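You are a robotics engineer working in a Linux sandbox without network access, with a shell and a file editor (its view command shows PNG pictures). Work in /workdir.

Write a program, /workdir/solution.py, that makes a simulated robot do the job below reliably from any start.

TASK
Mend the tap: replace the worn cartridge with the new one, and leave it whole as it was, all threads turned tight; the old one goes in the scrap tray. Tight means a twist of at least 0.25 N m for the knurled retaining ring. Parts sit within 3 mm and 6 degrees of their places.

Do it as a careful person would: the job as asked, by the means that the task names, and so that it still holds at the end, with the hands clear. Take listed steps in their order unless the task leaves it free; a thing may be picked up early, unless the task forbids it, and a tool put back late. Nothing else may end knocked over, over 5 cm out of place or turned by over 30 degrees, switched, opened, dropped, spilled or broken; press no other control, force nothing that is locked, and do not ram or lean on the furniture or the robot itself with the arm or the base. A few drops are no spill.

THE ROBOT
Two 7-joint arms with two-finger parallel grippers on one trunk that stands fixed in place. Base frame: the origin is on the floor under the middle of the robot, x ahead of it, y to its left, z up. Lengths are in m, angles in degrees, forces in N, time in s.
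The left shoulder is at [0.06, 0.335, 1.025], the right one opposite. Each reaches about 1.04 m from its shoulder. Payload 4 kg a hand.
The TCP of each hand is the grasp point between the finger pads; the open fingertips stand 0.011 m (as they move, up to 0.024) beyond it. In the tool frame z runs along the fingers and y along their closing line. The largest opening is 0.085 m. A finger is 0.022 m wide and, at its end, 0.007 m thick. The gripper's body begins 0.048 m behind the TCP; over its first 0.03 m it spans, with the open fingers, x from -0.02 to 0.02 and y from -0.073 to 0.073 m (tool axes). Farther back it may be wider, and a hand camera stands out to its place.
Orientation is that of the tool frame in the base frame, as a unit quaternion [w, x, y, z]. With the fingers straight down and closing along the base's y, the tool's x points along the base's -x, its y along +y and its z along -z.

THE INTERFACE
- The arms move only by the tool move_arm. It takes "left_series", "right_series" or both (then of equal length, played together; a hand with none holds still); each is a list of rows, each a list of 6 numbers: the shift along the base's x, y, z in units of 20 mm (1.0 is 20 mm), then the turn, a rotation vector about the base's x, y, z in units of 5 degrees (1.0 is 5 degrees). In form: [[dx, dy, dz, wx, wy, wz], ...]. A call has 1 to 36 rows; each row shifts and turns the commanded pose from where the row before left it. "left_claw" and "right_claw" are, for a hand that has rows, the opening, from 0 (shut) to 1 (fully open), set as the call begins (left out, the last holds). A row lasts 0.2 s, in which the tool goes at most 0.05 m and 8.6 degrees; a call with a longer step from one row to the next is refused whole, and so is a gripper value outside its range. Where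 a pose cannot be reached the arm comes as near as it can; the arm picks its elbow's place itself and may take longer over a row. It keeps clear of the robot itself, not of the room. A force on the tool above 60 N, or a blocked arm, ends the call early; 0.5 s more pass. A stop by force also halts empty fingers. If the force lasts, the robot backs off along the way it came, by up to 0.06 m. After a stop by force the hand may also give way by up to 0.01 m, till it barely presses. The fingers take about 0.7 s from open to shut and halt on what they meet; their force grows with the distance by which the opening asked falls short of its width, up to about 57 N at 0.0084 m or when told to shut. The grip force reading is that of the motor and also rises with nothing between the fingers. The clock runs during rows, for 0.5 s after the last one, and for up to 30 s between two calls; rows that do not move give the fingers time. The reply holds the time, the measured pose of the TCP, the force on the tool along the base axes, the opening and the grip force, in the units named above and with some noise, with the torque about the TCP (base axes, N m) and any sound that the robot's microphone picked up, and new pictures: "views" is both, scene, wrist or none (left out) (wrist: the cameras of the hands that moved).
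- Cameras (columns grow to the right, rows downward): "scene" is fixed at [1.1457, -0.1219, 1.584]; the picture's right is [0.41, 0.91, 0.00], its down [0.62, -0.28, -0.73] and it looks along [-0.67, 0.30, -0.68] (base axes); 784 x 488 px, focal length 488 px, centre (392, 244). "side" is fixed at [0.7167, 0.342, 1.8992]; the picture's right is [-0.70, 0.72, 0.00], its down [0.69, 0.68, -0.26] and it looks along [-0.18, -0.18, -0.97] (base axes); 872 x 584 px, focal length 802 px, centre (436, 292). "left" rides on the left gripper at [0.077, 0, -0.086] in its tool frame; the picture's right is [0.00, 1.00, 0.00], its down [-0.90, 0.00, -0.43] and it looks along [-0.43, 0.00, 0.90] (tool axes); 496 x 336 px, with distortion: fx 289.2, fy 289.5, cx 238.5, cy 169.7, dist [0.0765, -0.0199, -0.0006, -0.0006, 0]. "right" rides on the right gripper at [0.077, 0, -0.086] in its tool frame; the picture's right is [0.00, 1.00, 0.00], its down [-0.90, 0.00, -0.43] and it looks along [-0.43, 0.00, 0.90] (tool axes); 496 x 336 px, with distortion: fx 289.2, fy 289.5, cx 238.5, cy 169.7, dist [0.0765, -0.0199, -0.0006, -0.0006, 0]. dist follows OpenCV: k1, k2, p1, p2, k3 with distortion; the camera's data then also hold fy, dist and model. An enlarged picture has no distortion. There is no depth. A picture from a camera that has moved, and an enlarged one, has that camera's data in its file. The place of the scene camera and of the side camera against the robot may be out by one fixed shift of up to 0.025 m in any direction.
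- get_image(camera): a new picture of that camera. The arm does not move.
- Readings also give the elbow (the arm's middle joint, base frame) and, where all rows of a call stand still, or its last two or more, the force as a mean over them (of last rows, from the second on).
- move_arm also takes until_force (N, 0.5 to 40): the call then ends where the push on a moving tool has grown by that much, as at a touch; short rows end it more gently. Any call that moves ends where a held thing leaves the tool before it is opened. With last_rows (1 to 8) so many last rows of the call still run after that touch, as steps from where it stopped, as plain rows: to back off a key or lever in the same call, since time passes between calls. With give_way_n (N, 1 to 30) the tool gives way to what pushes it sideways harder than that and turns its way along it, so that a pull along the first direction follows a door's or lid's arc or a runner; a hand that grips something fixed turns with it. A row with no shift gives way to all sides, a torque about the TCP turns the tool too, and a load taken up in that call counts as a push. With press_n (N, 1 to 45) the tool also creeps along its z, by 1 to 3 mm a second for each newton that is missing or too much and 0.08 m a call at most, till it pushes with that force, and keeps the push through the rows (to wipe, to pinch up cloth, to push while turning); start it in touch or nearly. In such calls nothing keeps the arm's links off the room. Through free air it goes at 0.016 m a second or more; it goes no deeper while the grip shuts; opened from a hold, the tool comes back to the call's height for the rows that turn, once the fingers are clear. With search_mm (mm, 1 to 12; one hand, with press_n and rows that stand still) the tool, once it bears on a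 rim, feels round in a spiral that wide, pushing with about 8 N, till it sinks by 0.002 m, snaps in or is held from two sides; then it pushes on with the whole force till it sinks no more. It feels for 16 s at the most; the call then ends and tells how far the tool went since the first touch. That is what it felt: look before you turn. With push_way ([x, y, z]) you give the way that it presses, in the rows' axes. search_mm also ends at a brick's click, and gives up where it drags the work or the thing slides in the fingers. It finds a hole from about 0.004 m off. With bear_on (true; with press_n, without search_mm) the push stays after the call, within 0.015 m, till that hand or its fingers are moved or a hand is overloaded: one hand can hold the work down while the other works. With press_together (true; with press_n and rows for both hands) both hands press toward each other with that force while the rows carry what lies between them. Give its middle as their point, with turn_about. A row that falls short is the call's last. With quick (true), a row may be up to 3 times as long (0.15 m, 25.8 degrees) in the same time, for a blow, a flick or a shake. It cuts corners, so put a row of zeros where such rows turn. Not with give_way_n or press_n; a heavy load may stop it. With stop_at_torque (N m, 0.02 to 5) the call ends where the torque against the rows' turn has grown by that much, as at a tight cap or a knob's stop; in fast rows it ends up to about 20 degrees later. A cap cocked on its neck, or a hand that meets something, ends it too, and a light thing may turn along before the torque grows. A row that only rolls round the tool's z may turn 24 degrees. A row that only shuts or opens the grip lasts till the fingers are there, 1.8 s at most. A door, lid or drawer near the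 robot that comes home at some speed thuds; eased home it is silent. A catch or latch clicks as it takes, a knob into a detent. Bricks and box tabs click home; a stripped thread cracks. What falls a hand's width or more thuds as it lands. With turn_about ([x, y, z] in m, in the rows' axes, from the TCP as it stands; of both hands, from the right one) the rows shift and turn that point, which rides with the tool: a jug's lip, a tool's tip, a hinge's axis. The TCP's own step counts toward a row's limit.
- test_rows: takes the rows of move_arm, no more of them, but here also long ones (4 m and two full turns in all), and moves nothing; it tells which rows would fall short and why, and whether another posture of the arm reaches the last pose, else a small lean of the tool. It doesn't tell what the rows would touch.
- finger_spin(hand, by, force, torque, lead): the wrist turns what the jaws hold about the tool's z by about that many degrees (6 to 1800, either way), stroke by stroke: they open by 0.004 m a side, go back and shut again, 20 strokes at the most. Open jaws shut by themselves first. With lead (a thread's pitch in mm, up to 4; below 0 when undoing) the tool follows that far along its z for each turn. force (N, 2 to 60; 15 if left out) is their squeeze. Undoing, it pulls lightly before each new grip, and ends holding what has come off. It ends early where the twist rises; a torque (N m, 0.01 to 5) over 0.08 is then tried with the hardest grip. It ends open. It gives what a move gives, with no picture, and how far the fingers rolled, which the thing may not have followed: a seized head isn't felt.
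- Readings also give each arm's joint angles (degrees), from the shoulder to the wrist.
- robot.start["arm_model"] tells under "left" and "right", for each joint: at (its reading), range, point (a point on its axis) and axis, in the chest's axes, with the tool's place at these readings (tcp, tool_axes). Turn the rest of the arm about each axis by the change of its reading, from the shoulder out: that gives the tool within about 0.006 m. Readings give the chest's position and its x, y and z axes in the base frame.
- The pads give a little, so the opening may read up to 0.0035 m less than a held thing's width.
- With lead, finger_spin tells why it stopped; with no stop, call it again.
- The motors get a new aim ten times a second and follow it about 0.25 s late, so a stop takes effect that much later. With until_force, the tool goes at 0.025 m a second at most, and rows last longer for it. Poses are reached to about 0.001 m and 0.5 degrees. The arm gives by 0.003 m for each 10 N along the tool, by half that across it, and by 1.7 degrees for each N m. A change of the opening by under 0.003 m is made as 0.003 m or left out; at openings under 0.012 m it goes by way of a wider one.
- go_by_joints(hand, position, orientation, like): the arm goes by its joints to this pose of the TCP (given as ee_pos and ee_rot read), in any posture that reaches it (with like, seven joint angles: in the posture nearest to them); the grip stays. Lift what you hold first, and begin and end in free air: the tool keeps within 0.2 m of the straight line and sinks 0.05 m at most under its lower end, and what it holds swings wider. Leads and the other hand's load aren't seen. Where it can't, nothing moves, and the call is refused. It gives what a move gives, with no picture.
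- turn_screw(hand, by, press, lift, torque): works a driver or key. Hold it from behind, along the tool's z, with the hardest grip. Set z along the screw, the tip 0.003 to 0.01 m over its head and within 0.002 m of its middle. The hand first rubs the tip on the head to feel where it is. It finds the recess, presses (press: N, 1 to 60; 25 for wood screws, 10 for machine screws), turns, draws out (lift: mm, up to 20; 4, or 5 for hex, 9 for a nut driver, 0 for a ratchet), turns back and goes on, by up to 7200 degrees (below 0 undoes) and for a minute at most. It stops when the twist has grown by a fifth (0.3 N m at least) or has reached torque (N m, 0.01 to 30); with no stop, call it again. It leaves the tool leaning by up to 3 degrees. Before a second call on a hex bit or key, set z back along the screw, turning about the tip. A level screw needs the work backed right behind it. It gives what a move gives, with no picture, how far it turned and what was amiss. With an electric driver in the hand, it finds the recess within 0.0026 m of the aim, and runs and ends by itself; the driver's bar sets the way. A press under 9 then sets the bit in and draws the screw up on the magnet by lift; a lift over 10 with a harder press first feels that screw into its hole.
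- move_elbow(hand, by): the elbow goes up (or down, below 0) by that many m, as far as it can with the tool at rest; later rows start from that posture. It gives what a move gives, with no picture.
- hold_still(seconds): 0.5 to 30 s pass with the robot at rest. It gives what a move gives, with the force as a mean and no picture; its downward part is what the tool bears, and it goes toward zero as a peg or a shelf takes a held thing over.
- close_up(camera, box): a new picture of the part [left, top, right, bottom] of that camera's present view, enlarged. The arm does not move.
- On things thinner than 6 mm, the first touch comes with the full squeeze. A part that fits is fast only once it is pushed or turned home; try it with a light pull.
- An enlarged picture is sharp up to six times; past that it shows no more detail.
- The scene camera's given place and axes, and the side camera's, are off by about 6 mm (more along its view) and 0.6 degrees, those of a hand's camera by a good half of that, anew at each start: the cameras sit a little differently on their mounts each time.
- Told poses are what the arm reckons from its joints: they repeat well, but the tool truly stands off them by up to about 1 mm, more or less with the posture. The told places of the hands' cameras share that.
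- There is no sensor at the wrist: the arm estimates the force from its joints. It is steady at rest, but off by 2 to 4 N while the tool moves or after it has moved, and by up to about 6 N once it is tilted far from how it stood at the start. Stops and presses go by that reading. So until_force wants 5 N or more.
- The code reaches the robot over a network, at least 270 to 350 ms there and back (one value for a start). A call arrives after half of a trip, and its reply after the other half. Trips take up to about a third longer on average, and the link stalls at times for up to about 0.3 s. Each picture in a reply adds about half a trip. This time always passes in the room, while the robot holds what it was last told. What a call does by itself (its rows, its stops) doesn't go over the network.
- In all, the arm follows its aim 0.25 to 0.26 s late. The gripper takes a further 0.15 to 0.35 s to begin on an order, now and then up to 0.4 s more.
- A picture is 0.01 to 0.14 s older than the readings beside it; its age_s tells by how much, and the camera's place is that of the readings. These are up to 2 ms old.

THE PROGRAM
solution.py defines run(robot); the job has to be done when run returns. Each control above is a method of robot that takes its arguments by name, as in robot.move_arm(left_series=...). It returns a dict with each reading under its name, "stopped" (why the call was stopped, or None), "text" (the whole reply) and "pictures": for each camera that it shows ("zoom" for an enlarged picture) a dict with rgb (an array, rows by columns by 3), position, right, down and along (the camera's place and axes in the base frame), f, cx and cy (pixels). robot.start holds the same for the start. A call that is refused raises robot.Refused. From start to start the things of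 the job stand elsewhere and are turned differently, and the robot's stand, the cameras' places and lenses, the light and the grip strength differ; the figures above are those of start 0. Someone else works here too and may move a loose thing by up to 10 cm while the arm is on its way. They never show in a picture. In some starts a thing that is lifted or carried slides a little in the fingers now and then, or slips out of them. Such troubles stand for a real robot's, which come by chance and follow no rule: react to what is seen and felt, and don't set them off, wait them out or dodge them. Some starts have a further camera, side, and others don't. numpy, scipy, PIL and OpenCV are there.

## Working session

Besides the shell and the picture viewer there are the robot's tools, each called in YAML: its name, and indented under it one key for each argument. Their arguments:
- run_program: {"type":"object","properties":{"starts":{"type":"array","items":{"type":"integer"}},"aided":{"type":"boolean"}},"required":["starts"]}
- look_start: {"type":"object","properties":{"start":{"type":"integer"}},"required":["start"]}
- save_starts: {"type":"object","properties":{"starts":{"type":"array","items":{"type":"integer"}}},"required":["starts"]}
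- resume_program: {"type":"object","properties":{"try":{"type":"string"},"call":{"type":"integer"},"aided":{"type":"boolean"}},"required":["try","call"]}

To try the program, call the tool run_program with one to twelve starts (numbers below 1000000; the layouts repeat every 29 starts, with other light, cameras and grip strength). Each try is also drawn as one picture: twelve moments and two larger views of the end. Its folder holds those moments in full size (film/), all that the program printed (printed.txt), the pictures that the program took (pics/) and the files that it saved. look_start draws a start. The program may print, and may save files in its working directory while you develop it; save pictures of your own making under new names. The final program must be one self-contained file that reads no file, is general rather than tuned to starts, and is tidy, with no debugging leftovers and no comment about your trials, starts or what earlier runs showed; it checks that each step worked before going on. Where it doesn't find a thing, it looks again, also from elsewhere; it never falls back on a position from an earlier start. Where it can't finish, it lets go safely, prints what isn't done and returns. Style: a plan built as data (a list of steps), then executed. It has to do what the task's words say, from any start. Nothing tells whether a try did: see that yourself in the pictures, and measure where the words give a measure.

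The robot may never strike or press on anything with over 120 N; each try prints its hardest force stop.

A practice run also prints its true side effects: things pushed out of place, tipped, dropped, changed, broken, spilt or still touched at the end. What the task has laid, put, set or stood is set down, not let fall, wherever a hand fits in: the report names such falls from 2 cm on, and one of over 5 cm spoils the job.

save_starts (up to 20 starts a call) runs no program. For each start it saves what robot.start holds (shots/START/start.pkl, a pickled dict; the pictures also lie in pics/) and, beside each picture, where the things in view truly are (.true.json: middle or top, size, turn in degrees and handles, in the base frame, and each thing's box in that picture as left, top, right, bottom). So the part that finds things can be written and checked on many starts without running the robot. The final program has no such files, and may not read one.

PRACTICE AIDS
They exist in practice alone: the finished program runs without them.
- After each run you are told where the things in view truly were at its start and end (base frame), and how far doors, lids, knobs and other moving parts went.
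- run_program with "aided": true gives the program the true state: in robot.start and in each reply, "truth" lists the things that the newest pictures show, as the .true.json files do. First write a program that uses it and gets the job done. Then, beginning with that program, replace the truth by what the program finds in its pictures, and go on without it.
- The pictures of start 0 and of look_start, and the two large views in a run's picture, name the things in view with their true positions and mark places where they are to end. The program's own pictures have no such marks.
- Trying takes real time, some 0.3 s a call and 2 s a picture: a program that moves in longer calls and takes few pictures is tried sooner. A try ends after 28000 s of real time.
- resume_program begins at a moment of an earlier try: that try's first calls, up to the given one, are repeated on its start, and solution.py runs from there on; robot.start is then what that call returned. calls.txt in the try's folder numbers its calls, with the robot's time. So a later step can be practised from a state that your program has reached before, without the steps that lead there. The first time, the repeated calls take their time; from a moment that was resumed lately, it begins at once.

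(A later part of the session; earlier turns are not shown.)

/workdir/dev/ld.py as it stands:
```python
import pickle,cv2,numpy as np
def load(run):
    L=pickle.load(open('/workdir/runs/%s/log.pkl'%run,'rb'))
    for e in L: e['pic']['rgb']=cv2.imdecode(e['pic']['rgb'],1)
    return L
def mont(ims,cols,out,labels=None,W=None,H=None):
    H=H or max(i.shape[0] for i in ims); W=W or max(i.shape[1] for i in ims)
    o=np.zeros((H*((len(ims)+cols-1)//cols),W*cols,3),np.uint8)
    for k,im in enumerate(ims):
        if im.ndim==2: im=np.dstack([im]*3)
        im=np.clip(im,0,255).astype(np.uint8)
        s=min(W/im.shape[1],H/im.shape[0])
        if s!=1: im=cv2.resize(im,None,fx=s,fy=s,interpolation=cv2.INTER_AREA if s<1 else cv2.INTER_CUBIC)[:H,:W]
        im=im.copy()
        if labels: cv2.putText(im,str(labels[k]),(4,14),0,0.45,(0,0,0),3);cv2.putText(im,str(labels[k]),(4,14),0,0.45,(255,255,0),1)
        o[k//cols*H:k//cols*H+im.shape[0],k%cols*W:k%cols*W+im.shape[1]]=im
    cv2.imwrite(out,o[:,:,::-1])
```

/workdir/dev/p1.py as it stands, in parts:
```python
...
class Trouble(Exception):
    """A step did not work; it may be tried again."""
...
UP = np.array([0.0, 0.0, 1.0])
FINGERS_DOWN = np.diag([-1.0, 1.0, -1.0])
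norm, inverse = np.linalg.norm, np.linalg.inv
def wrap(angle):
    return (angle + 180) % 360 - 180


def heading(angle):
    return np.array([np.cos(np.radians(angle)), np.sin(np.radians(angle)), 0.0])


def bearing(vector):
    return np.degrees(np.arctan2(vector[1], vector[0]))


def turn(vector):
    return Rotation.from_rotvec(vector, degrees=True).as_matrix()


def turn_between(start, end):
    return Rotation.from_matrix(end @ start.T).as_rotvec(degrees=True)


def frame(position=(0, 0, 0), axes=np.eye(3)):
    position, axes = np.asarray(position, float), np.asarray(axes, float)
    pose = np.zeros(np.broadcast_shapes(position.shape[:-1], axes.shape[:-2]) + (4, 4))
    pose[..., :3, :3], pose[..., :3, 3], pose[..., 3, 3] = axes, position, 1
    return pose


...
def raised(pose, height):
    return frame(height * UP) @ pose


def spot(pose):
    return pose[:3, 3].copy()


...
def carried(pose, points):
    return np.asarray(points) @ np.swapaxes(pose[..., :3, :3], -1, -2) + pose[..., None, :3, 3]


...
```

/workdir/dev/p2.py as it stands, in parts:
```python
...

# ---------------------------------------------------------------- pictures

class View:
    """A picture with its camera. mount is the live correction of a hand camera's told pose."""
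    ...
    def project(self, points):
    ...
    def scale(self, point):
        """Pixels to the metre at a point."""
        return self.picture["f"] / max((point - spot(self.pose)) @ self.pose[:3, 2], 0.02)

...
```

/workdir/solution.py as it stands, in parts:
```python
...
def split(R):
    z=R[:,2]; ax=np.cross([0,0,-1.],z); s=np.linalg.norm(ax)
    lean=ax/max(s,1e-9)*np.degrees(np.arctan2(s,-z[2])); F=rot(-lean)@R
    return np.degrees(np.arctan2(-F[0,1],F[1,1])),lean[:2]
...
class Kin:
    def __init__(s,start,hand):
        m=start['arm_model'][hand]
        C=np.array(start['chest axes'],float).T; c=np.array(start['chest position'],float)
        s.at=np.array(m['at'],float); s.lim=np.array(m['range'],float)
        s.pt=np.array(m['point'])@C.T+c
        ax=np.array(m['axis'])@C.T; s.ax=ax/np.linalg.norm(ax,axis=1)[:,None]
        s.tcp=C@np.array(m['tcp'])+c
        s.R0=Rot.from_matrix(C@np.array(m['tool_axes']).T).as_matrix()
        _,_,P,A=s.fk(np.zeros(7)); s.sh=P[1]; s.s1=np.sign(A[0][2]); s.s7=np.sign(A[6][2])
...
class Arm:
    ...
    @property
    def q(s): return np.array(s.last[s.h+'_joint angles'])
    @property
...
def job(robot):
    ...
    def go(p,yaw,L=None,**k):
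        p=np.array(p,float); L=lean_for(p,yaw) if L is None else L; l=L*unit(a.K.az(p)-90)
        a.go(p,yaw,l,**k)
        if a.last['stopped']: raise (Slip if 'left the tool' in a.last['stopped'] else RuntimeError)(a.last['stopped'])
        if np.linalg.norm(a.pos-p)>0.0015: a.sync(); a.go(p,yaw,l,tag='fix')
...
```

View /tmp/v/a.png

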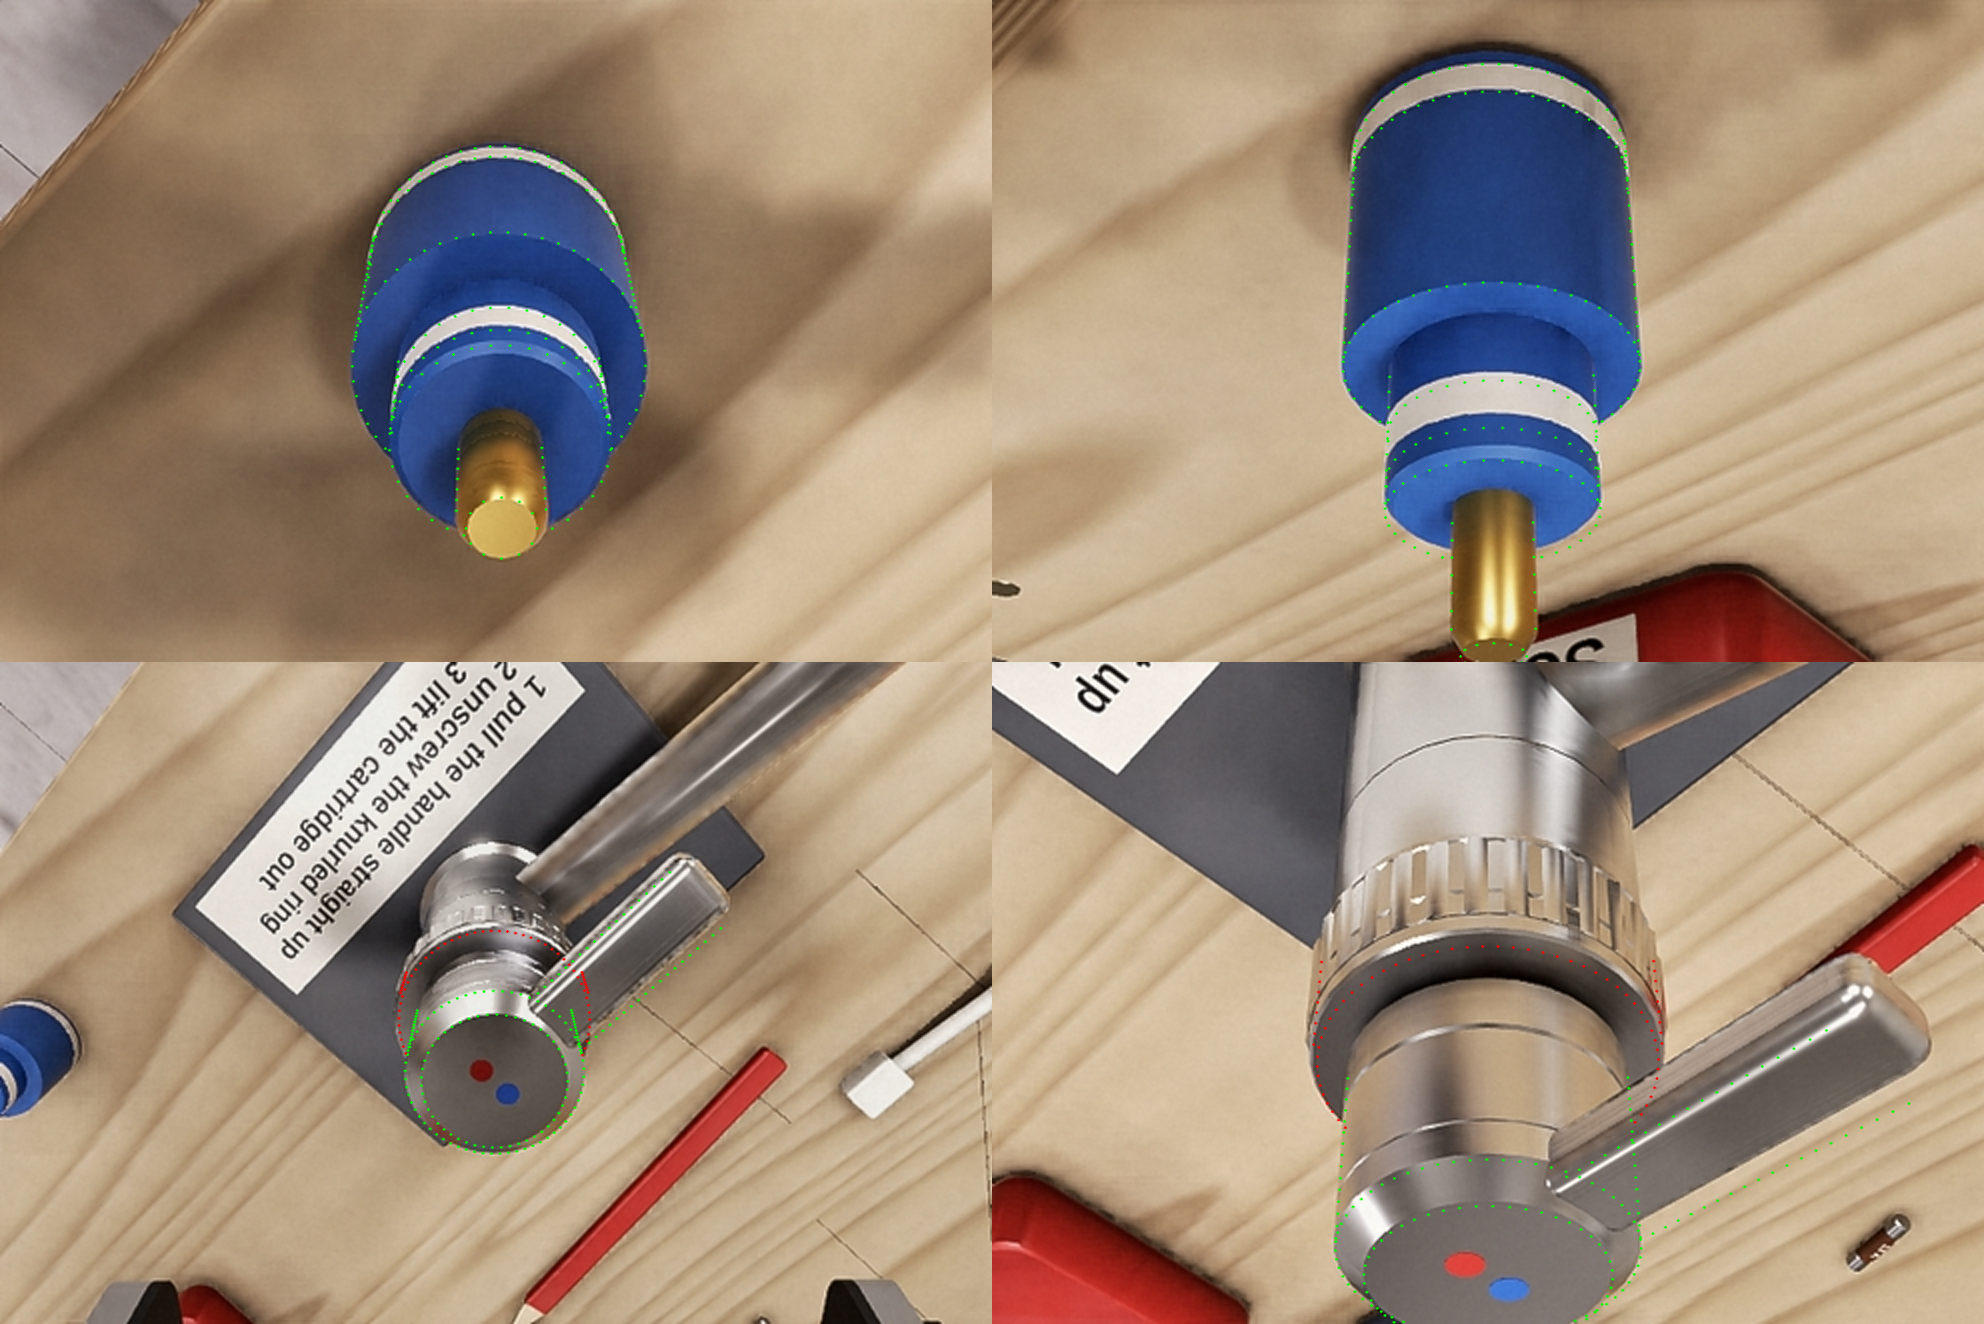

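```bash
cd /workdir; cat > dev/p3.py <<'E'


# ---------------------------------------------------------------- arms

FULL_OPENING = 0.085
STILL = [0.0] * 6


def attitude(yaw, lean=(0, 0, 0)):
    """Fingers down, turned by yaw and then leant; the camera stands on the side opposite to yaw."""
    return turn(lean) @ turn(yaw * UP) @ FINGERS_DOWN


def yaw_and_lean(pose):
    hinge = np.cross(-UP, pose[:3, 2])
    lean = hinge / max(norm(hinge), 1e-9) * np.degrees(np.arctan2(norm(hinge), -pose[2, 2]))
    return bearing(turn(-lean) @ pose[:3, 1]) - 90, lean


class Linkage:
    """An arm's joints, to tell which poses it reaches with its elbow up."""

    def __init__(self, start, name):
        model, chest = start["arm_model"][name], frame(start["chest position"], np.transpose(start["chest axes"]))
        self.rest, self.limits = np.array(model["at"], float), np.array(model["range"], float)
        self.points = carried(chest, model["point"])
        self.axes = np.array(model["axis"]) @ chest[:3, :3].T
        self.axes /= norm(self.axes, axis=1, keepdims=True)
        self.tool = chest @ frame(model["tcp"], Rotation.from_matrix(np.transpose(model["tool_axes"])).as_matrix())
        _, points, axes = self.chain(np.zeros(7))
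        self.shoulder, self.swing, self.roll = points[1], np.sign(axes[0, 2]), np.sign(axes[6, 2])

    def chain(self, angles):
        pose, points, axes = np.eye(4), [], []
        for point, axis, spin in zip(self.points, self.axes, turn(self.axes * (angles - self.rest)[:, None])):
            points.append(pose[:3, :3] @ point + pose[:3, 3])
            axes.append(pose[:3, :3] @ axis)
            pose = pose @ frame(point - spin @ point, spin)
        return pose @ self.tool, np.array(points), np.array(axes)

    def azimuth(self, point):
        return bearing(point - self.shoulder)

    def twist(self, pose):
        """How far the wrist is turned from its middle, where the camera is on the far side."""
        return wrap(yaw_and_lean(pose)[0] - self.azimuth(spot(pose)) - 180)

    def posture(self, goal):
        """Joint angles for a pose, with the elbow bent and no joint near its stop, or None."""
        low, high = self.limits[:, 0] + 5, self.limits[:, 1] - 5
        angles = np.array([self.swing * self.azimuth(spot(goal)), 30, 0, 60, 0, 90, -self.roll * self.twist(goal)])
        for _ in range(30):
            angles = np.clip(angles, low, high)
            pose, points, axes = self.chain(angles)
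            error = np.r_[spot(goal) - spot(pose), 0.3 * np.radians(turn_between(pose[:3, :3], goal[:3, :3]))]
            if norm(error) < 3e-4:
                return angles if angles[3] > 14 else None
            effect = np.r_[np.cross(axes, spot(pose) - points).T, 0.3 * axes.T] * [1, 1, 0, 1, 1, 1, 1]
            change = np.degrees(effect.T @ np.linalg.solve(effect @ effect.T + 1e-4 * np.eye(6), error))
            angles = angles + change * min(1, 20 / np.abs(change).max())
        return None


class Arm:
    """One arm with its gripper and camera."""

    def __init__(self, robot, name):
        self.robot, self.name, self.reply = robot, name, robot.start
        self.linkage = Linkage(robot.start, name)
        self.mount = np.zeros(6)
        self.sounds = []

    def reading(self, name):
        return np.array(self.reply[f"{self.name}_{name}"])

    @property
    def pose(self):
        return frame(self.reading("ee_pos"), Rotation.from_quat(np.roll(self.reading("ee_rot"), -1)).as_matrix())

    @property
    def yaw(self):
        return yaw_and_lean(self.pose)[0]

    @property
    def opening(self):
        return float(self.reading("width"))

    def note(self, reply):
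        """Keep a reply's readings and sounds, and tell why its call was stopped."""
        self.reply = reply
        for line in reply["text"].splitlines():
            if line.startswith("heard:"):
                self.sounds += line[6:].replace(",", " ").split()
        if "left the tool" in reply["text"]:
            raise Trouble("it slipped out of the fingers")
        return reply["stopped"]

    def play(self, rows, opening=None, **options):
        options[f"{self.name}_series"] = np.array(rows, float).tolist()
        if opening is not None:
            options[f"{self.name}_claw"] = float(min(opening / FULL_OPENING, 1.0))
        return self.note(self.robot.move_arm(**options))

    def grip(self, opening):
        self.play([STILL], opening)

    def shift(self, rise=0.0, yaw=0.0, rows=1, **options):
        """Rise and turn from where the tool was last told to be, and let it settle."""
        return self.play([[0, 0, rise / 0.02 / rows, 0, 0, yaw / 5 / rows]] * rows + [STILL], **options)

    def rows_to(self, goal, pace):
        """Rows from the present pose to goal that turn the wrist the way its joint allows."""
        start, linkage = self.pose, self.linkage
        (yaw, lean), (_, end_lean) = yaw_and_lean(start), yaw_and_lean(goal)
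        twist = -linkage.roll * self.reading("joint angles")[6]
        twist += wrap(linkage.twist(start) - twist)
        swing = linkage.twist(goal) - twist + wrap(linkage.azimuth(spot(goal)) - linkage.azimuth(spot(start)))
        way = spot(goal) - spot(start)
        count = int(np.ceil(max(1, norm(way) / pace, np.hypot(swing, norm(end_lean - lean)) / 8)))
        axes = [attitude(yaw + swing * t, lean + (end_lean - lean) * t) for t in np.linspace(0, 1, count + 1)]
        return [np.r_[way / count / 0.02, turn_between(a, b) / 5] for a, b in zip(axes, axes[1:])]

    def move(self, goal, opening=None, pace=0.03, within=0.002):
        """Go straight to a pose through free air."""
        for _ in range(4):
            rows = self.rows_to(goal, pace) + [STILL]
            for first in range(0, len(rows), 36):
                stopped = self.play(rows[first:first + 36], opening)
                if stopped:
                    raise Trouble(f"the arm was stopped: {stopped}")
            askew = norm(turn_between(self.pose[:3, :3], goal[:3, :3]))
            if norm(spot(self.pose) - spot(goal)) < within and askew < 0.3 + 300 * within:
                return
        if norm(spot(self.pose) - spot(goal)) > within + 0.002:
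            raise Trouble("the arm does not get to its pose")

    def swing_to(self, goal):
        """Go to a pose by the joints, into the posture with the elbow up."""
        angles = self.linkage.posture(goal)
        if angles is None:
            raise Trouble("the pose is out of reach")
        quaternion = np.roll(Rotation.from_matrix(goal[:3, :3]).as_quat(), 1)
        stopped = self.note(self.robot.go_by_joints(hand=self.name, position=spot(goal).tolist(),
                                                    orientation=quaternion.tolist(), like=angles.tolist()))
        if stopped:
            raise Trouble(f"the arm was stopped: {stopped}")

    def feel_down(self, depth):
        """Sink slowly by depth at most; tell whether something was met."""
        rows = min(35, int(depth / 0.002) + 1)
        return bool(self.shift(-depth, rows=rows, until_force=7))

    def view(self, picture):
        return View(picture, self.mount, self.pose, self.opening)

    def look(self):
        return self.view(self.robot.get_image(camera=self.name)["pictures"][self.name])

    def enlarge(self, view, point, half):
        """An enlarged picture of what lies within half of a point in the present view."""
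        size = np.array(view.rgb.shape[1::-1])
        reach = np.minimum(half * view.scale(point) * size / size[1], size / 2)
        middle = np.clip(view.project(point), reach, size - reach)
        box = np.r_[middle - reach, middle + reach].astype(int).tolist()
        return self.view(self.robot.close_up(camera=self.name, box=box)["pictures"]["zoom"])
E
cat > dev/log.py <<'E'


# ---- practice logging (not part of the final program)
import pickle as _pk, time as _tm
_LOG=[]; _TRUE={}; _TAG=['']
class _Spy:
    def __init__(s,robot):
        s._r=robot; s.Refused=robot.Refused; s.start=dict(robot.start); s.n=0; s.last={}
        if 'arm_model' not in s.start:
            s.start['arm_model']=_pk.load(open('/workdir/shots/0/start.pkl','rb'))['arm_model']
        s._keep('start',{},robot.start)
    def _keep(s,name,k,r):
        T={t['name']:t for t in r.get('truth',[])}; _TRUE.update(T)
        if 'clock' in r and 'left_ee_pos' in r: s.last={a:b for a,b in r.items() if a not in('pictures','truth','arm_model')}
        for c,p in r.get('pictures',{}).items():
            q=dict(p); q['rgb']=cv2.imencode('.png',p['rgb'])[1]
            _LOG.append(dict(n=s.n,tag=_TAG[0],cam=k.get('camera',c),zoom=c=='zoom',pic=q,truth=T,reply=s.last))
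    def __getattr__(s,name):
        f=getattr(s._r,name)
        def g(**k):
            s.n+=1
            try: r=f(**k)
            except s.Refused as e:
                _CALLS.append('%d %s REFUSED %s'%(s.n,name,e)); raise
            s._keep(name,k,r)
            h=k.get('hand') or ('left' if 'left_series' in k else 'right' if 'right_series' in k else None)
            if h and h+'_ee_pos' in r:
                P=frame(r[h+'_ee_pos'],Rotation.from_quat(np.roll(r[h+'_ee_rot'],-1)).as_matrix()); y,l=yaw_and_lean(P)
                ex=[l_[:110] for l_ in r['text'].split('\n') if not l_.startswith(('clock','left_','right_','chest','left joints allow','right joints allow')) and 'changed by as much' not in l_]
                o={a:(np.round(np.sum(b,0)*[20,20,20,5,5,5],1).tolist() if 'series' in a else round(b,3) if isinstance(b,float) else b) for a,b in k.items() if a not in('hand','position','orientation','like')}
                _CALLS.append('%d t%.0f %s %s -> %s y%.1f l%.1f F%s w%.4f g%.0f j3 %.0f %s'%(s.n,r['clock'],name[:9],' '.join('%s=%s'%(a.split('_')[-1],b) for a,b in o.items()),r[h+'_ee_pos'],wrap(y),norm(l),r[h+'_ft_force'],r[h+'_width'],r[h+'_grip_force'],r[h+'_joint angles'][2],ex or ''))
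            else: _CALLS.append('%d %s %s [pic %d]'%(s.n,name,k.get('camera',''),len(_LOG)-1))
            return r
        return g
_CALLS=[]
def say(*a):
    t=' '.join(str(x) for x in a); _CALLS.append('# '+t)
_run=run
def run(robot):
    try: _run(_Spy(robot))
    finally:
        _pk.dump(_LOG,open('log.pkl','wb')); open('trace.txt','w').write('\n'.join(_CALLS)+'\n')
E
cat > dev/x1.py <<'E'

def run(robot):
    arms={h:Arm(robot,h) for h in('left','right')}
    T=_TRUE; t=T['knurled retaining ring']; tap=np.array([*t['centre'][:2],0.85]); U=t['yaw']+180
    a=min(arms.values(),key=lambda a:norm(a.linkage.shoulder-tap))
    for b in arms.values():
        s=np.sign(b.linkage.shoulder[1]); b.swing_to(frame([0.30,s*0.50,1.24],attitude(-s*55,20*heading(-s*55-90))))
    def mid(p): return a.linkage.azimuth(p)+180
    def P(p,z,yaw,L=0): return frame([p[0],p[1],z],attitude(yaw,L*heading(yaw-90)))
    def tour(tag,p,z,half,zs=0.085):
        _TAG[0]=tag; c=np.array([p[0],p[1],z])
        for tw,L,dz in((-120,0,zs),(-45,15,zs),(45,-10,zs+.03),(120,0,zs)):
            g=P(p,z,mid(c)+tw,L); g=g@frame([0,0,-dz]); g=raised(g,max(0,1.045-g[2,3]) if norm(c[:2]-tap[:2])<0.05 else 0)
            if a.linkage.posture(g) is None: continue
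            a.move(g); v=a.look(); a.enlarge(v,c,half)
    m=mid(tap)
    a.swing_to(P(tap,1.12,m-110)); tour('whole',tap,0.99,0.05)
    tap=np.array([*T['knurled retaining ring']['centre'][:2],0.85])
    hp=tap+0.30*heading(U)+0.03*heading(U+90); rp=tap+0.16*heading(U)+0.085*heading(U+90)
    rp=tap+0.27*heading(U)-0.05*heading(U+90)
    hy=U+180-11.25
    a.move(P(tap,1.06,hy),0.062); a.move(P(tap,1.0,hy),within=0.0005); a.grip(0); _TAG[0]='held handle'
    a.shift(0.05,rows=20); v=a.look(); a.enlarge(v,spot(a.pose),0.04)
    a.move(P(hp,1.06,hy)); a.move(P(hp,0.89,hy)); a.feel_down(0.03); a.grip(0.062); a.move(P(hp,0.97,hy),0.085)
    tour('handle',hp,0.875,0.045,0.12)
    a.move(P(hp,1.06,m)); tour('ring on',tap,0.975,0.035,0.07)
    _TAG[0]='undo'
    a.move(P(tap,1.04,m-100),0.065)
    for i in range(9):
        a.move(P(tap,0.975+i*0.0015*200/360,m-100),0.065,within=0.0005); a.grip(0); z=a.pose[2,3]
        a.shift(0.001); a.shift(0.0015*200/360,200,rows=12); z1=a.pose[2,3]; a.shift(0.0015); z2=a.pose[2,3]
        print('stroke',i,round((z1-z)*1000,1),round((z2-z1)*1000,1),a.reading('ft_force'),a.opening,round(wrap(a.yaw-m),1),a.reading('joint angles'),spot(a.pose))
        if z2-z1>0.0011: break
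        a.grip(0.065)
    a.shift(0.06,rows=6); _TAG[0]='held ring'; a.move(P(tap,1.04,m)); v=a.look(); a.enlarge(v,spot(a.pose)-0.005*UP,0.035)
    a.move(P(tap,1.06,m)); a.move(P(rp,1.06,m)); a.move(P(rp,0.89,m)); a.feel_down(0.03); a.grip(0.07); a.move(P(rp,0.98,m),0.085)
    tour('ring',rp,0.865,0.035,0.12)
    a.move(P(rp,1.06,m)); tour('worn in',tap,0.975,0.035,0.07)
    a.move(P(tap,1.04,m),0.046); a.move(P(tap,0.993,m),within=0.0005); a.grip(0); a.move(P(tap,1.06,m)); _TAG[0]='held worn'; v=a.look(); a.enlarge(v,spot(a.pose)-0.025*UP,0.04)
    tray=np.array(T['mixer tap scrap']['top']); a.move(P(tray,1.06,mid(tray))); a.move(P(tray,0.94,mid(tray))); a.feel_down(0.04); a.grip(0.046); a.move(P(tray,1.06,mid(tray)),0.085)
    tour('bore',tap,0.96,0.035,0.085)
    c=np.array(T['new cartridge']['centre']); a.move(P(c,1.06,mid(c))); tour('new',c,0.89,0.04,0.15)
    c=np.array(T['new cartridge']['centre']); a.move(P(c,0.97,mid(c)),0.046); a.move(P(c,0.915,mid(c)),within=0.0005); a.grip(0); a.move(P(c,1.06,mid(c)))
    a.move(P(tap,1.06,m)); a.move(P(tap,1.04,m)); _TAG[0]='held new'; v=a.look(); a.enlarge(v,spot(a.pose)-0.025*UP,0.04)
    for d in([0.003,0,0],[0,-0.0025,0],[0.0012,0,0],[0,0.0012,0],[0,0,0]):
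        a.move(P(tap+d,1.035,m),within=0.0005); a.feel_down(0.05); print('off',d,'stop',spot(a.pose))
        if a.pose[2,3]>1.0:
            a.play([STILL]*2,press_n=10,search_mm=5); print(a.reply['text'][-330:],spot(a.pose),a.reply['clock'])
        a.move(raised(a.pose,1.04-a.pose[2,3])); v=a.look(); print(T['new cartridge'],T.get('mixer tap'))
E
cat dev/p1.py dev/p2.py dev/p3.py dev/x1.py dev/log.py > solution.py; python -c "import solution"
```

```text
(no output)
```

run_program:
  starts: [8]
  aided: true

```text
start 8: the program ran to its end; ended at 470 s after 221 calls; force stops 0; side effects: mixer tap new is still touched; picture: runs/017_start8/film.png
truly, at the start (base frame, m): new cartridge middle [0.479, 0.098, 0.885], turned -163.0 degrees; knurled retaining ring middle [0.545, 0.22, 0.962], turned -90.0 degrees; mixer handle middle [0.545, 0.241, 0.991], turned -90.0 degrees; mixer tap scrap top [0.577, -0.049, 0.854], turned -99.0 degrees; scrap tray middle [0.577, -0.049, 0.864], turned -99.0 degrees; mixer tap middle [0.53, 0.271, 0.912], turned -90.0 degrees; vice jaw middle [0.77, -0.121, 0.931], slid to 0.03 (shut 0.0, open 0.06); flat pencil middle [0.681, 0.171, 0.853], turned -82.0 degrees; vice handle middle [0.77, -0.204, 0.925], turned to 1800.0 degrees (shut 0.0, open 3600.0)
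truly, at the end (base frame, m): new cartridge middle [0.544, 0.22, 1.011], turned -139.0 degrees; knurled retaining ring middle [0.595, 0.49, 0.86], turned -64.0 degrees; mixer handle middle [0.515, 0.541, 0.867], turned -90.0 degrees; worn cartridge middle [0.578, -0.05, 0.89], turned -114.0 degrees; mixer tap scrap top [0.577, -0.049, 0.854], turned -99.0 degrees; mixer tap middle [0.53, 0.271, 0.912], turned -90.0 degrees; flat pencil middle [0.681, 0.171, 0.853], turned -82.0 degrees; 13 amp plug fuse middle [0.78, 0.16, 0.853], turned -70.0 degrees; spotlight with spliced lead middle [0.701, 0.369, 0.88], turned -86.0 degrees; scrap tray middle [0.577, -0.049, 0.864], turned -99.0 degrees; handles drawer middle [0.65, 0.263, 0.723], slid to 0.0 (shut 0.0, open 0.359); vice jaw middle [0.77, -0.121, 0.931], slid to 0.03 (shut 0.0, open 0.06); abrasives drawer middle [0.65, 0.263, 0.61], slid to 0.0 (shut 0.0, open 0.359)
truly, parts that move: vice jaw slides from 0 (shut) to 60 (open) mm: 30 at the start, 30 to 30 on the way, 30 at the end; vice handle turns from 0 (shut) to 3600 (open) degrees: 1800 at the start, 1800 to 1800 on the way, 1800 at the end; handles drawer slides from 0 (shut) to 359 (open) mm: 0 at the start, 0 to 0 on the way, 0 at the end; abrasives drawer slides from 0 (shut) to 359 (open) mm: 0 at the start, 0 to 0 on the way, 0 at the end; heat gun switch turns from 0 (shut) to 24 (open) degrees: -0 at the start, -0 to -0 on the way, -0 at the end
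, 0.0], [0.0, 0.0, 1.0]]
stopped in row 2 (left hand): it sank and bears again, or is held from two sides; the commanded pose is now the measured one [0.5453 0.2205 0.993 ] 388.9
{'name': 'new cartridge', 'centre': [0.545, 0.221, 1.011], 'size': [0.035, 0.035, 0.071], 'yaw': -141.0, 'tilt': 0, 'foot_top_z': [0.975, 1.046]} {'name': 'mixer tap', 'centre': [0.53, 0.271, 0.912], 'size': [0.272, 0.14, 0.124], 'yaw': -90.0, 'tilt': 0, 'foot_top_z': [0.85, 0.974]}
off [0, -0.0025, 0] stop [0.5449 0.219  1.023 ]
oint angles: [-45.5, 1.3, 10.2, 73.0, -20.4, 112.0, -75.9]
right_elbow: [0.0639, -0.342, 1.445]
left joints allow a turn about the tool's z of: [180.0, -220.0]
the left tool went since the first touch: [0.0, 0.0009, 0.0]
chest position: [0.0, -0.0001, 1.0249]
chest axes: [[1.0, 0.0, 0.0001], [0.0, 1.0, 0.0], [-0.0001, 0.0, 1.0]] [0.5446 0.2201 0.9927] 417.8
{'name': 'new cartridge', 'centre': [0.545, 0.22, 1.011], 'size': [0.035, 0.035, 0.071], 'yaw': -138.0, 'tilt': 1, 'foot_top_z': [0.975, 1.047]} {'name': 'mixer tap', 'centre': [0.53, 0.271, 0.912], 'size': [0.272, 0.14, 0.124], 'yaw': -90.0, 'tilt': 0, 'foot_top_z': [0.85, 0.974]}
off [0.0012, 0, 0] stop [0.5453 0.2198 1.0226]
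angles: [-45.5, 1.3, 10.2, 73.0, -20.4, 112.0, -75.9]
right_elbow: [0.0641, -0.342, 1.445]
left joints allow a turn about the tool's z of: [230.0, -220.0]
the left tool went since the first touch: [-0.0013, 0.0, 0.0]
chest position: [-0.0001, -0.0001, 1.0249]
chest axes: [[1.0, 0.0, 0.0002], [0.0, 1.0, 0.0], [-0.0002, 0.0, 1.0]] [0.5443 0.2197 0.9929] 445.1
{'name': 'new cartridge', 'centre': [0.545, 0.22, 1.011], 'size': [0.035, 0.035, 0.071], 'yaw': -136.0, 'tilt': 0, 'foot_top_z': [0.975, 1.046]} {'name': 'mixer tap', 'centre': [0.53, 0.271, 0.912], 'size': [0.272, 0.14, 0.124], 'yaw': -90.0, 'tilt': 0, 'foot_top_z': [0.85, 0.974]}
off [0, 0.0012, 0] stop [0.5446 0.2204 0.9925]
{'name': 'new cartridge', 'centre': [0.545, 0.221, 1.011], 'size': [0.035, 0.035, 0.071], 'yaw': -139.0, 'tilt': 0, 'foot_top_z': [0.975, 1.046]} {'name': 'mixer tap', 'centre': [0.53, 0.271, 0.912], 'size': [0.272, 0.14, 0.124], 'yaw': -90.0, 'tilt': 0, 'foot_top_z': [0.85, 0.974]}
off [0, 0, 0] stop [0.5449 0.2199 0.9926]
{'name': 'new cartridge', 'centre': [0.544, 0.22, 1.011], 'size': [0.035, 0.035, 0.071], 'yaw': -139.0, 'tilt': 0, 'foot_top_z': [0.975, 1.047]} {'name': 'mixer tap', 'centre': [0.53, 0.271, 0.912], 'size': [0.272, 0.14, 0.124], 'yaw': -90.0, 'tilt': 0, 'foot_top_z': [0.85, 0.974]}
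```

```bash
cd /workdir; head -14 runs/017_start8/printed.txt | cut -c1-200; grep -n "" runs/017_start8/trace.txt | sed -n '1,12p;62,85p' | cut -c1-190; grep -n search runs/017_start8/trace.txt | cut -c1-330
```

```text
stroke 0 1.0 0.0 [-1.3  0.2 -8. ] 0.0504 99.8 [ 40.3  33.6  46.7  82.6 -24.7  74.5 -78.2] [0.5445 0.2202 0.9762]
stroke 1 0.9 0.0 [-5.3 -1.3 -6.4] 0.0497 100.7 [ 41.3  34.2  48.7  82.5 -25.7  75.1 -78.3] [0.5446 0.2199 0.9765]
stroke 2 0.6 0.0 [-3.2 -0.9 -4.5] 0.0508 100.1 [ 42.   34.1  50.   82.9 -26.6  75.  -76.9] [0.5445 0.2195 0.9776]
stroke 3 0.8 0.0 [-1.7 -1.5 -8.6] 0.0508 100.0 [ 42.9  35.   51.9  82.3 -27.5  76.2 -76.1] [0.5445 0.2197 0.9785]
stroke 4 0.6 0.0 [  0.    0.5 -10.7] 0.0493 100.3 [ 45.7  36.8  57.9  82.6 -31.1  77.7 -73.3] [0.5446 0.2196 0.9789]
stroke 5 3.1 1.3 [-0.7 -1.3 -1.8] 0.0508 100.3 [ 46.3  37.3  59.9  82.  -32.2  79.  -72.5] [0.545  0.2201 0.984 ]
off [0.003, 0, 0] stop [0.5465 0.2197 1.0244]
e tool's z of: [180.0, -220.0]
the left tool went since the first touch: [-0.0018, 0.0005, -0.0319]
chest position: [0.0001, -0.0001, 1.0249]
chest axes: [[1.0, 0.0, 0.0], [0.0, 1.0, 0.0], [0.0, 0.0, 1.0]]
stopped in row 2 (left hand): it sank and bears again, or is held from two sides; the commanded pose is now the measured one [0.5453 0.2205 0.993 ] 388.9
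{'name': 'new cartridge', 'centre': [0.545, 0.221, 1.011], 'size': [0.035, 0.035, 0.071], 'yaw': -141.0, 'tilt': 0, 'foot_top_z': [0.975, 1.046]} {'name': 'mixer tap', 'centre': [0.53, 0.271, 0.912], 
off [0, -0.0025, 0] stop [0.5449 0.219  1.023 ]
1:1 t12 go_by_joi  -> [0.3, 0.4998, 1.2402] y-55.2 l19.8 F[-0.5, -2.2, -1.3] w0.0853 g0 j3 30 
2:2 t24 go_by_joi  -> [0.2997, -0.5001, 1.2402] y55.1 l20.0 F[1.5, 0.5, -1.2] w0.0853 g0 j3 10 
3:3 t34 go_by_joi  -> [0.5449, 0.2202, 1.1205] y56.9 l0.1 F[-0.1, 0.1, -1.0] w0.0853 g0 j3 -4 
4:4 t36 move_arm series=[0.1, -0.2, -45.5, 0.1, 0.0, -10.2] -> [0.5453, 0.2198, 1.0744] y46.5 l0.1 F[-0.5, -0.3, -0.1] w0.0853 g0 j3 -4 
5:5 get_image left [pic 4]
6:6 close_up left [pic 5]
7:7 t40 move_arm series=[11.2, -18.5, -2.3, 17.8, -0.6, 74.3] -> [0.556, 0.2004, 1.0724] y121.5 l15.1 F[-0.8, -0.4, -0.3] w0.0853 g0 j3 13 
8:8 get_image left [pic 6]
9:9 close_up left [pic 7]
10:10 t44 move_arm series=[-28.0, 9.1, 30.9, -7.9, -30.5, 87.3] -> [0.528, 0.2103, 1.1029] y-148.2 l9.8 F[1.6, 0.3, -1.1] w0.0853 g0 j3 34 
11:11 get_image left [pic 8]
12:12 close_up left [pic 9]
62:62 t137 move_arm series=[0.0, 0.0, 0.0, 0.0, 0.0, 0.0] claw=0.765 -> [0.5445, 0.2202, 0.9763] y-93.6 l0.1 F[-0.3, -0.7, -1.0] w0.0648 g0 j3 47 
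63:63 t143 move_arm series=[0.5, -0.2, -0.5, -0.1, -0.2, -199.8] claw=0.765 -> [0.5449, 0.2199, 0.9793] y66.6 l0.0 F[-0.9, -1.1, 0.9] w0.0648 g0 j3 -2 
64:64 t144 move_arm series=[0.1, 0.1, -3.5, 0.0, 0.0, 0.0] claw=0.765 -> [0.5448, 0.2201, 0.9752] y66.6 l0.1 F[-1.5, 0.0, 1.6] w0.0648 g0 j3 -2 
65:65 t145 move_arm series=[0.2, -0.1, 0.6, -0.1, -0.1, 0.0] claw=0.765 -> [0.5449, 0.22, 0.9765] y66.6 l0.0 F[-1.3, -1.1, 0.1] w0.0648 g0 j3 -2 
66:66 t146 move_arm series=[0.1, 0.0, -0.7, 0.0, 0.0, 0.0] claw=0.765 -> [0.545, 0.2199, 0.9754] y66.6 l0.1 F[-1.3, -1.8, 0.9] w0.0648 g0 j3 -2 
67:67 t148 move_arm series=[0.0, 0.0, 0.0, 0.0, 0.0, 0.0] claw=0.0 -> [0.5449, 0.22, 0.9756] y66.9 l0.1 F[-0.8, -1.1, 0.7] w0.0497 g33 j3 -2 
68:68 t150 move_arm series=[0.0, 0.0, 1.0, 0.0, 0.0, 0.0] -> [0.5449, 0.22, 0.9756] y66.9 l0.1 F[1.0, -1.7, -6.1] w0.0497 g32 j3 -2 
69:69 t154 move_arm series=[0.0, 0.0, 0.8, 0.0, 0.0, 200.0] -> [0.5446, 0.2199, 0.9765] y-92.6 l0.1 F[-3.6, -0.9, -6.1] w0.0497 g32 j3 49 
70:70 t156 move_arm series=[0.0, 0.0, 1.5, 0.0, 0.0, 0.0] -> [0.5446, 0.2199, 0.9765] y-92.7 l0.2 F[-5.3, -1.3, -6.4] w0.0497 g32 j3 49 
71:71 t159 move_arm series=[0.0, 0.0, 0.0, 0.0, 0.0, 0.0] claw=0.765 -> [0.5447, 0.2198, 0.9754] y-93.2 l0.2 F[0.4, -0.1, -1.6] w0.0648 g0 j3 48 
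72:72 t165 move_arm series=[0.3, 0.2, 1.3, -0.4, 0.1, -200.1] claw=0.765 -> [0.5457, 0.2201, 0.9795] y66.6 l0.2 F[0.6, 0.2, -1.6] w0.0648 g0 j3 -0 
73:73 t166 move_arm series=[-0.7, -0.1, -2.8, -0.1, 0.2, 0.0] claw=0.765 -> [0.5447, 0.2202, 0.9758] y66.7 l0.4 F[-0.4, -1.9, 1.3] w0.0648 g0 j3 -0 
74:74 t167 move_arm series=[0.3, -0.2, 0.9, -0.2, -0.3, -0.1] claw=0.765 -> [0.5446, 0.2194, 0.9773] y66.7 l0.3 F[-2.1, 0.4, -1.2] w0.0648 g0 j3 -0 
75:75 t168 move_arm series=[0.4, 0.6, -0.6, 0.3, 0.2, -0.1] claw=0.765 -> [0.5456, 0.2199, 0.9761] y66.7 l0.5 F[-0.5, -0.3, -0.8] w0.0648 g0 j3 -0 
76:76 t170 move_arm series=[0.0, 0.0, 0.0, 0.0, 0.0, 0.0] claw=0.0 -> [0.545, 0.2203, 0.977] y66.7 l0.5 F[-1.9, 0.3, 0.6] w0.0508 g32 j3 -0 
77:77 t172 move_arm series=[0.0, 0.0, 1.0, 0.0, 0.0, 0.0] -> [0.545, 0.2203, 0.977] y66.7 l0.5 F[1.1, 0.4, -0.6] w0.0508 g33 j3 -0 
78:78 t177 move_arm series=[0.0, 0.0, 0.8, 0.0, 0.0, 200.0] -> [0.5445, 0.2195, 0.9776] y-93.2 l0.3 F[-3.1, -0.5, -1.3] w0.0508 g32 j3 50 
79:79 t178 move_arm series=[0.0, 0.0, 1.5, 0.0, 0.0, 0.0] -> [0.5445, 0.2195, 0.9776] y-93.2 l0.3 F[-3.2, -0.9, -4.5] w0.0508 g32 j3 50 
80:80 t181 move_arm series=[0.0, 0.0, 0.0, 0.0, 0.0, 0.0] claw=0.765 -> [0.5444, 0.2194, 0.9764] y-93.1 l0.4 F[-0.5, -0.4, -0.2] w0.0652 g0 j3 50 
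81:81 t187 move_arm series=[0.6, 0.6, 1.1, 0.7, 0.0, -200.3] claw=0.765 -> [0.5449, 0.22, 0.9807] y66.6 l0.6 F[-0.4, 0.5, -0.4] w0.0652 g0 j3 1 
82:82 t188 move_arm series=[0.1, 0.0, -3.2, 0.4, 0.4, 0.0] claw=0.765 -> [0.545, 0.2199, 0.9765] y66.7 l0.2 F[-0.6, 0.6, 0.0] w0.0652 g0 j3 1 
83:83 t189 move_arm series=[0.0, 0.1, 1.0, -0.2, -0.1, -0.1] claw=0.765 -> [0.545, 0.2201, 0.978] y66.7 l0.2 F[-0.8, 0.4, -0.8] w0.0652 g0 j3 1 
84:84 t190 move_arm series=[0.0, -0.1, -0.5, -0.2, -0.1, -0.1] claw=0.765 -> [0.5451, 0.2202, 0.9777] y66.3 l0.3 F[0.7, -1.0, 0.1] w0.0652 g0 j3 1 
85:85 t193 move_arm series=[0.0, 0.0, 0.0, 0.0, 0.0, 0.0] claw=0.0 -> [0.545, 0.2203, 0.9777] y66.3 l0.4 F[0.7, -0.7, 0.2] w0.0508 g32 j3 1 
```

```bash
cd /workdir; cat >> /tmp/t1.py <<'E'
def mk2(e,mount):
    r=e['reply']; h=e['cam']
    if h not in('left','right'): return View(e['pic'])
    return View(e['pic'],mount,frame(r[h+'_ee_pos'],Rotation.from_quat(np.roll(r[h+'_ee_rot'],-1)).as_matrix()),r[h+'_width'])
E
python - <<'E'
exec(open('/tmp/t1.py').read())
L=load('017_start8'); Z=[e for e in L if e['zoom']]
print(len(Z),[e['tag'] for e in Z])
mont([e['pic']['rgb'] for e in Z],6,'/tmp/v/a.png',[e['tag'] for e in Z],330,220)
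E
```

```text
32 ['whole', 'whole', 'whole', 'whole', 'held handle', 'handle', 'handle', 'handle', 'handle', 'ring on', 'ring on', 'ring on', 'ring on', 'held ring', 'ring', 'ring', 'ring', 'ring', 'worn in', 'worn in', 'worn in', 'worn in', 'held worn', 'bore', 'bore', 'bore', 'bore', 'new', 'new', 'new', 'new', 'held new']
```

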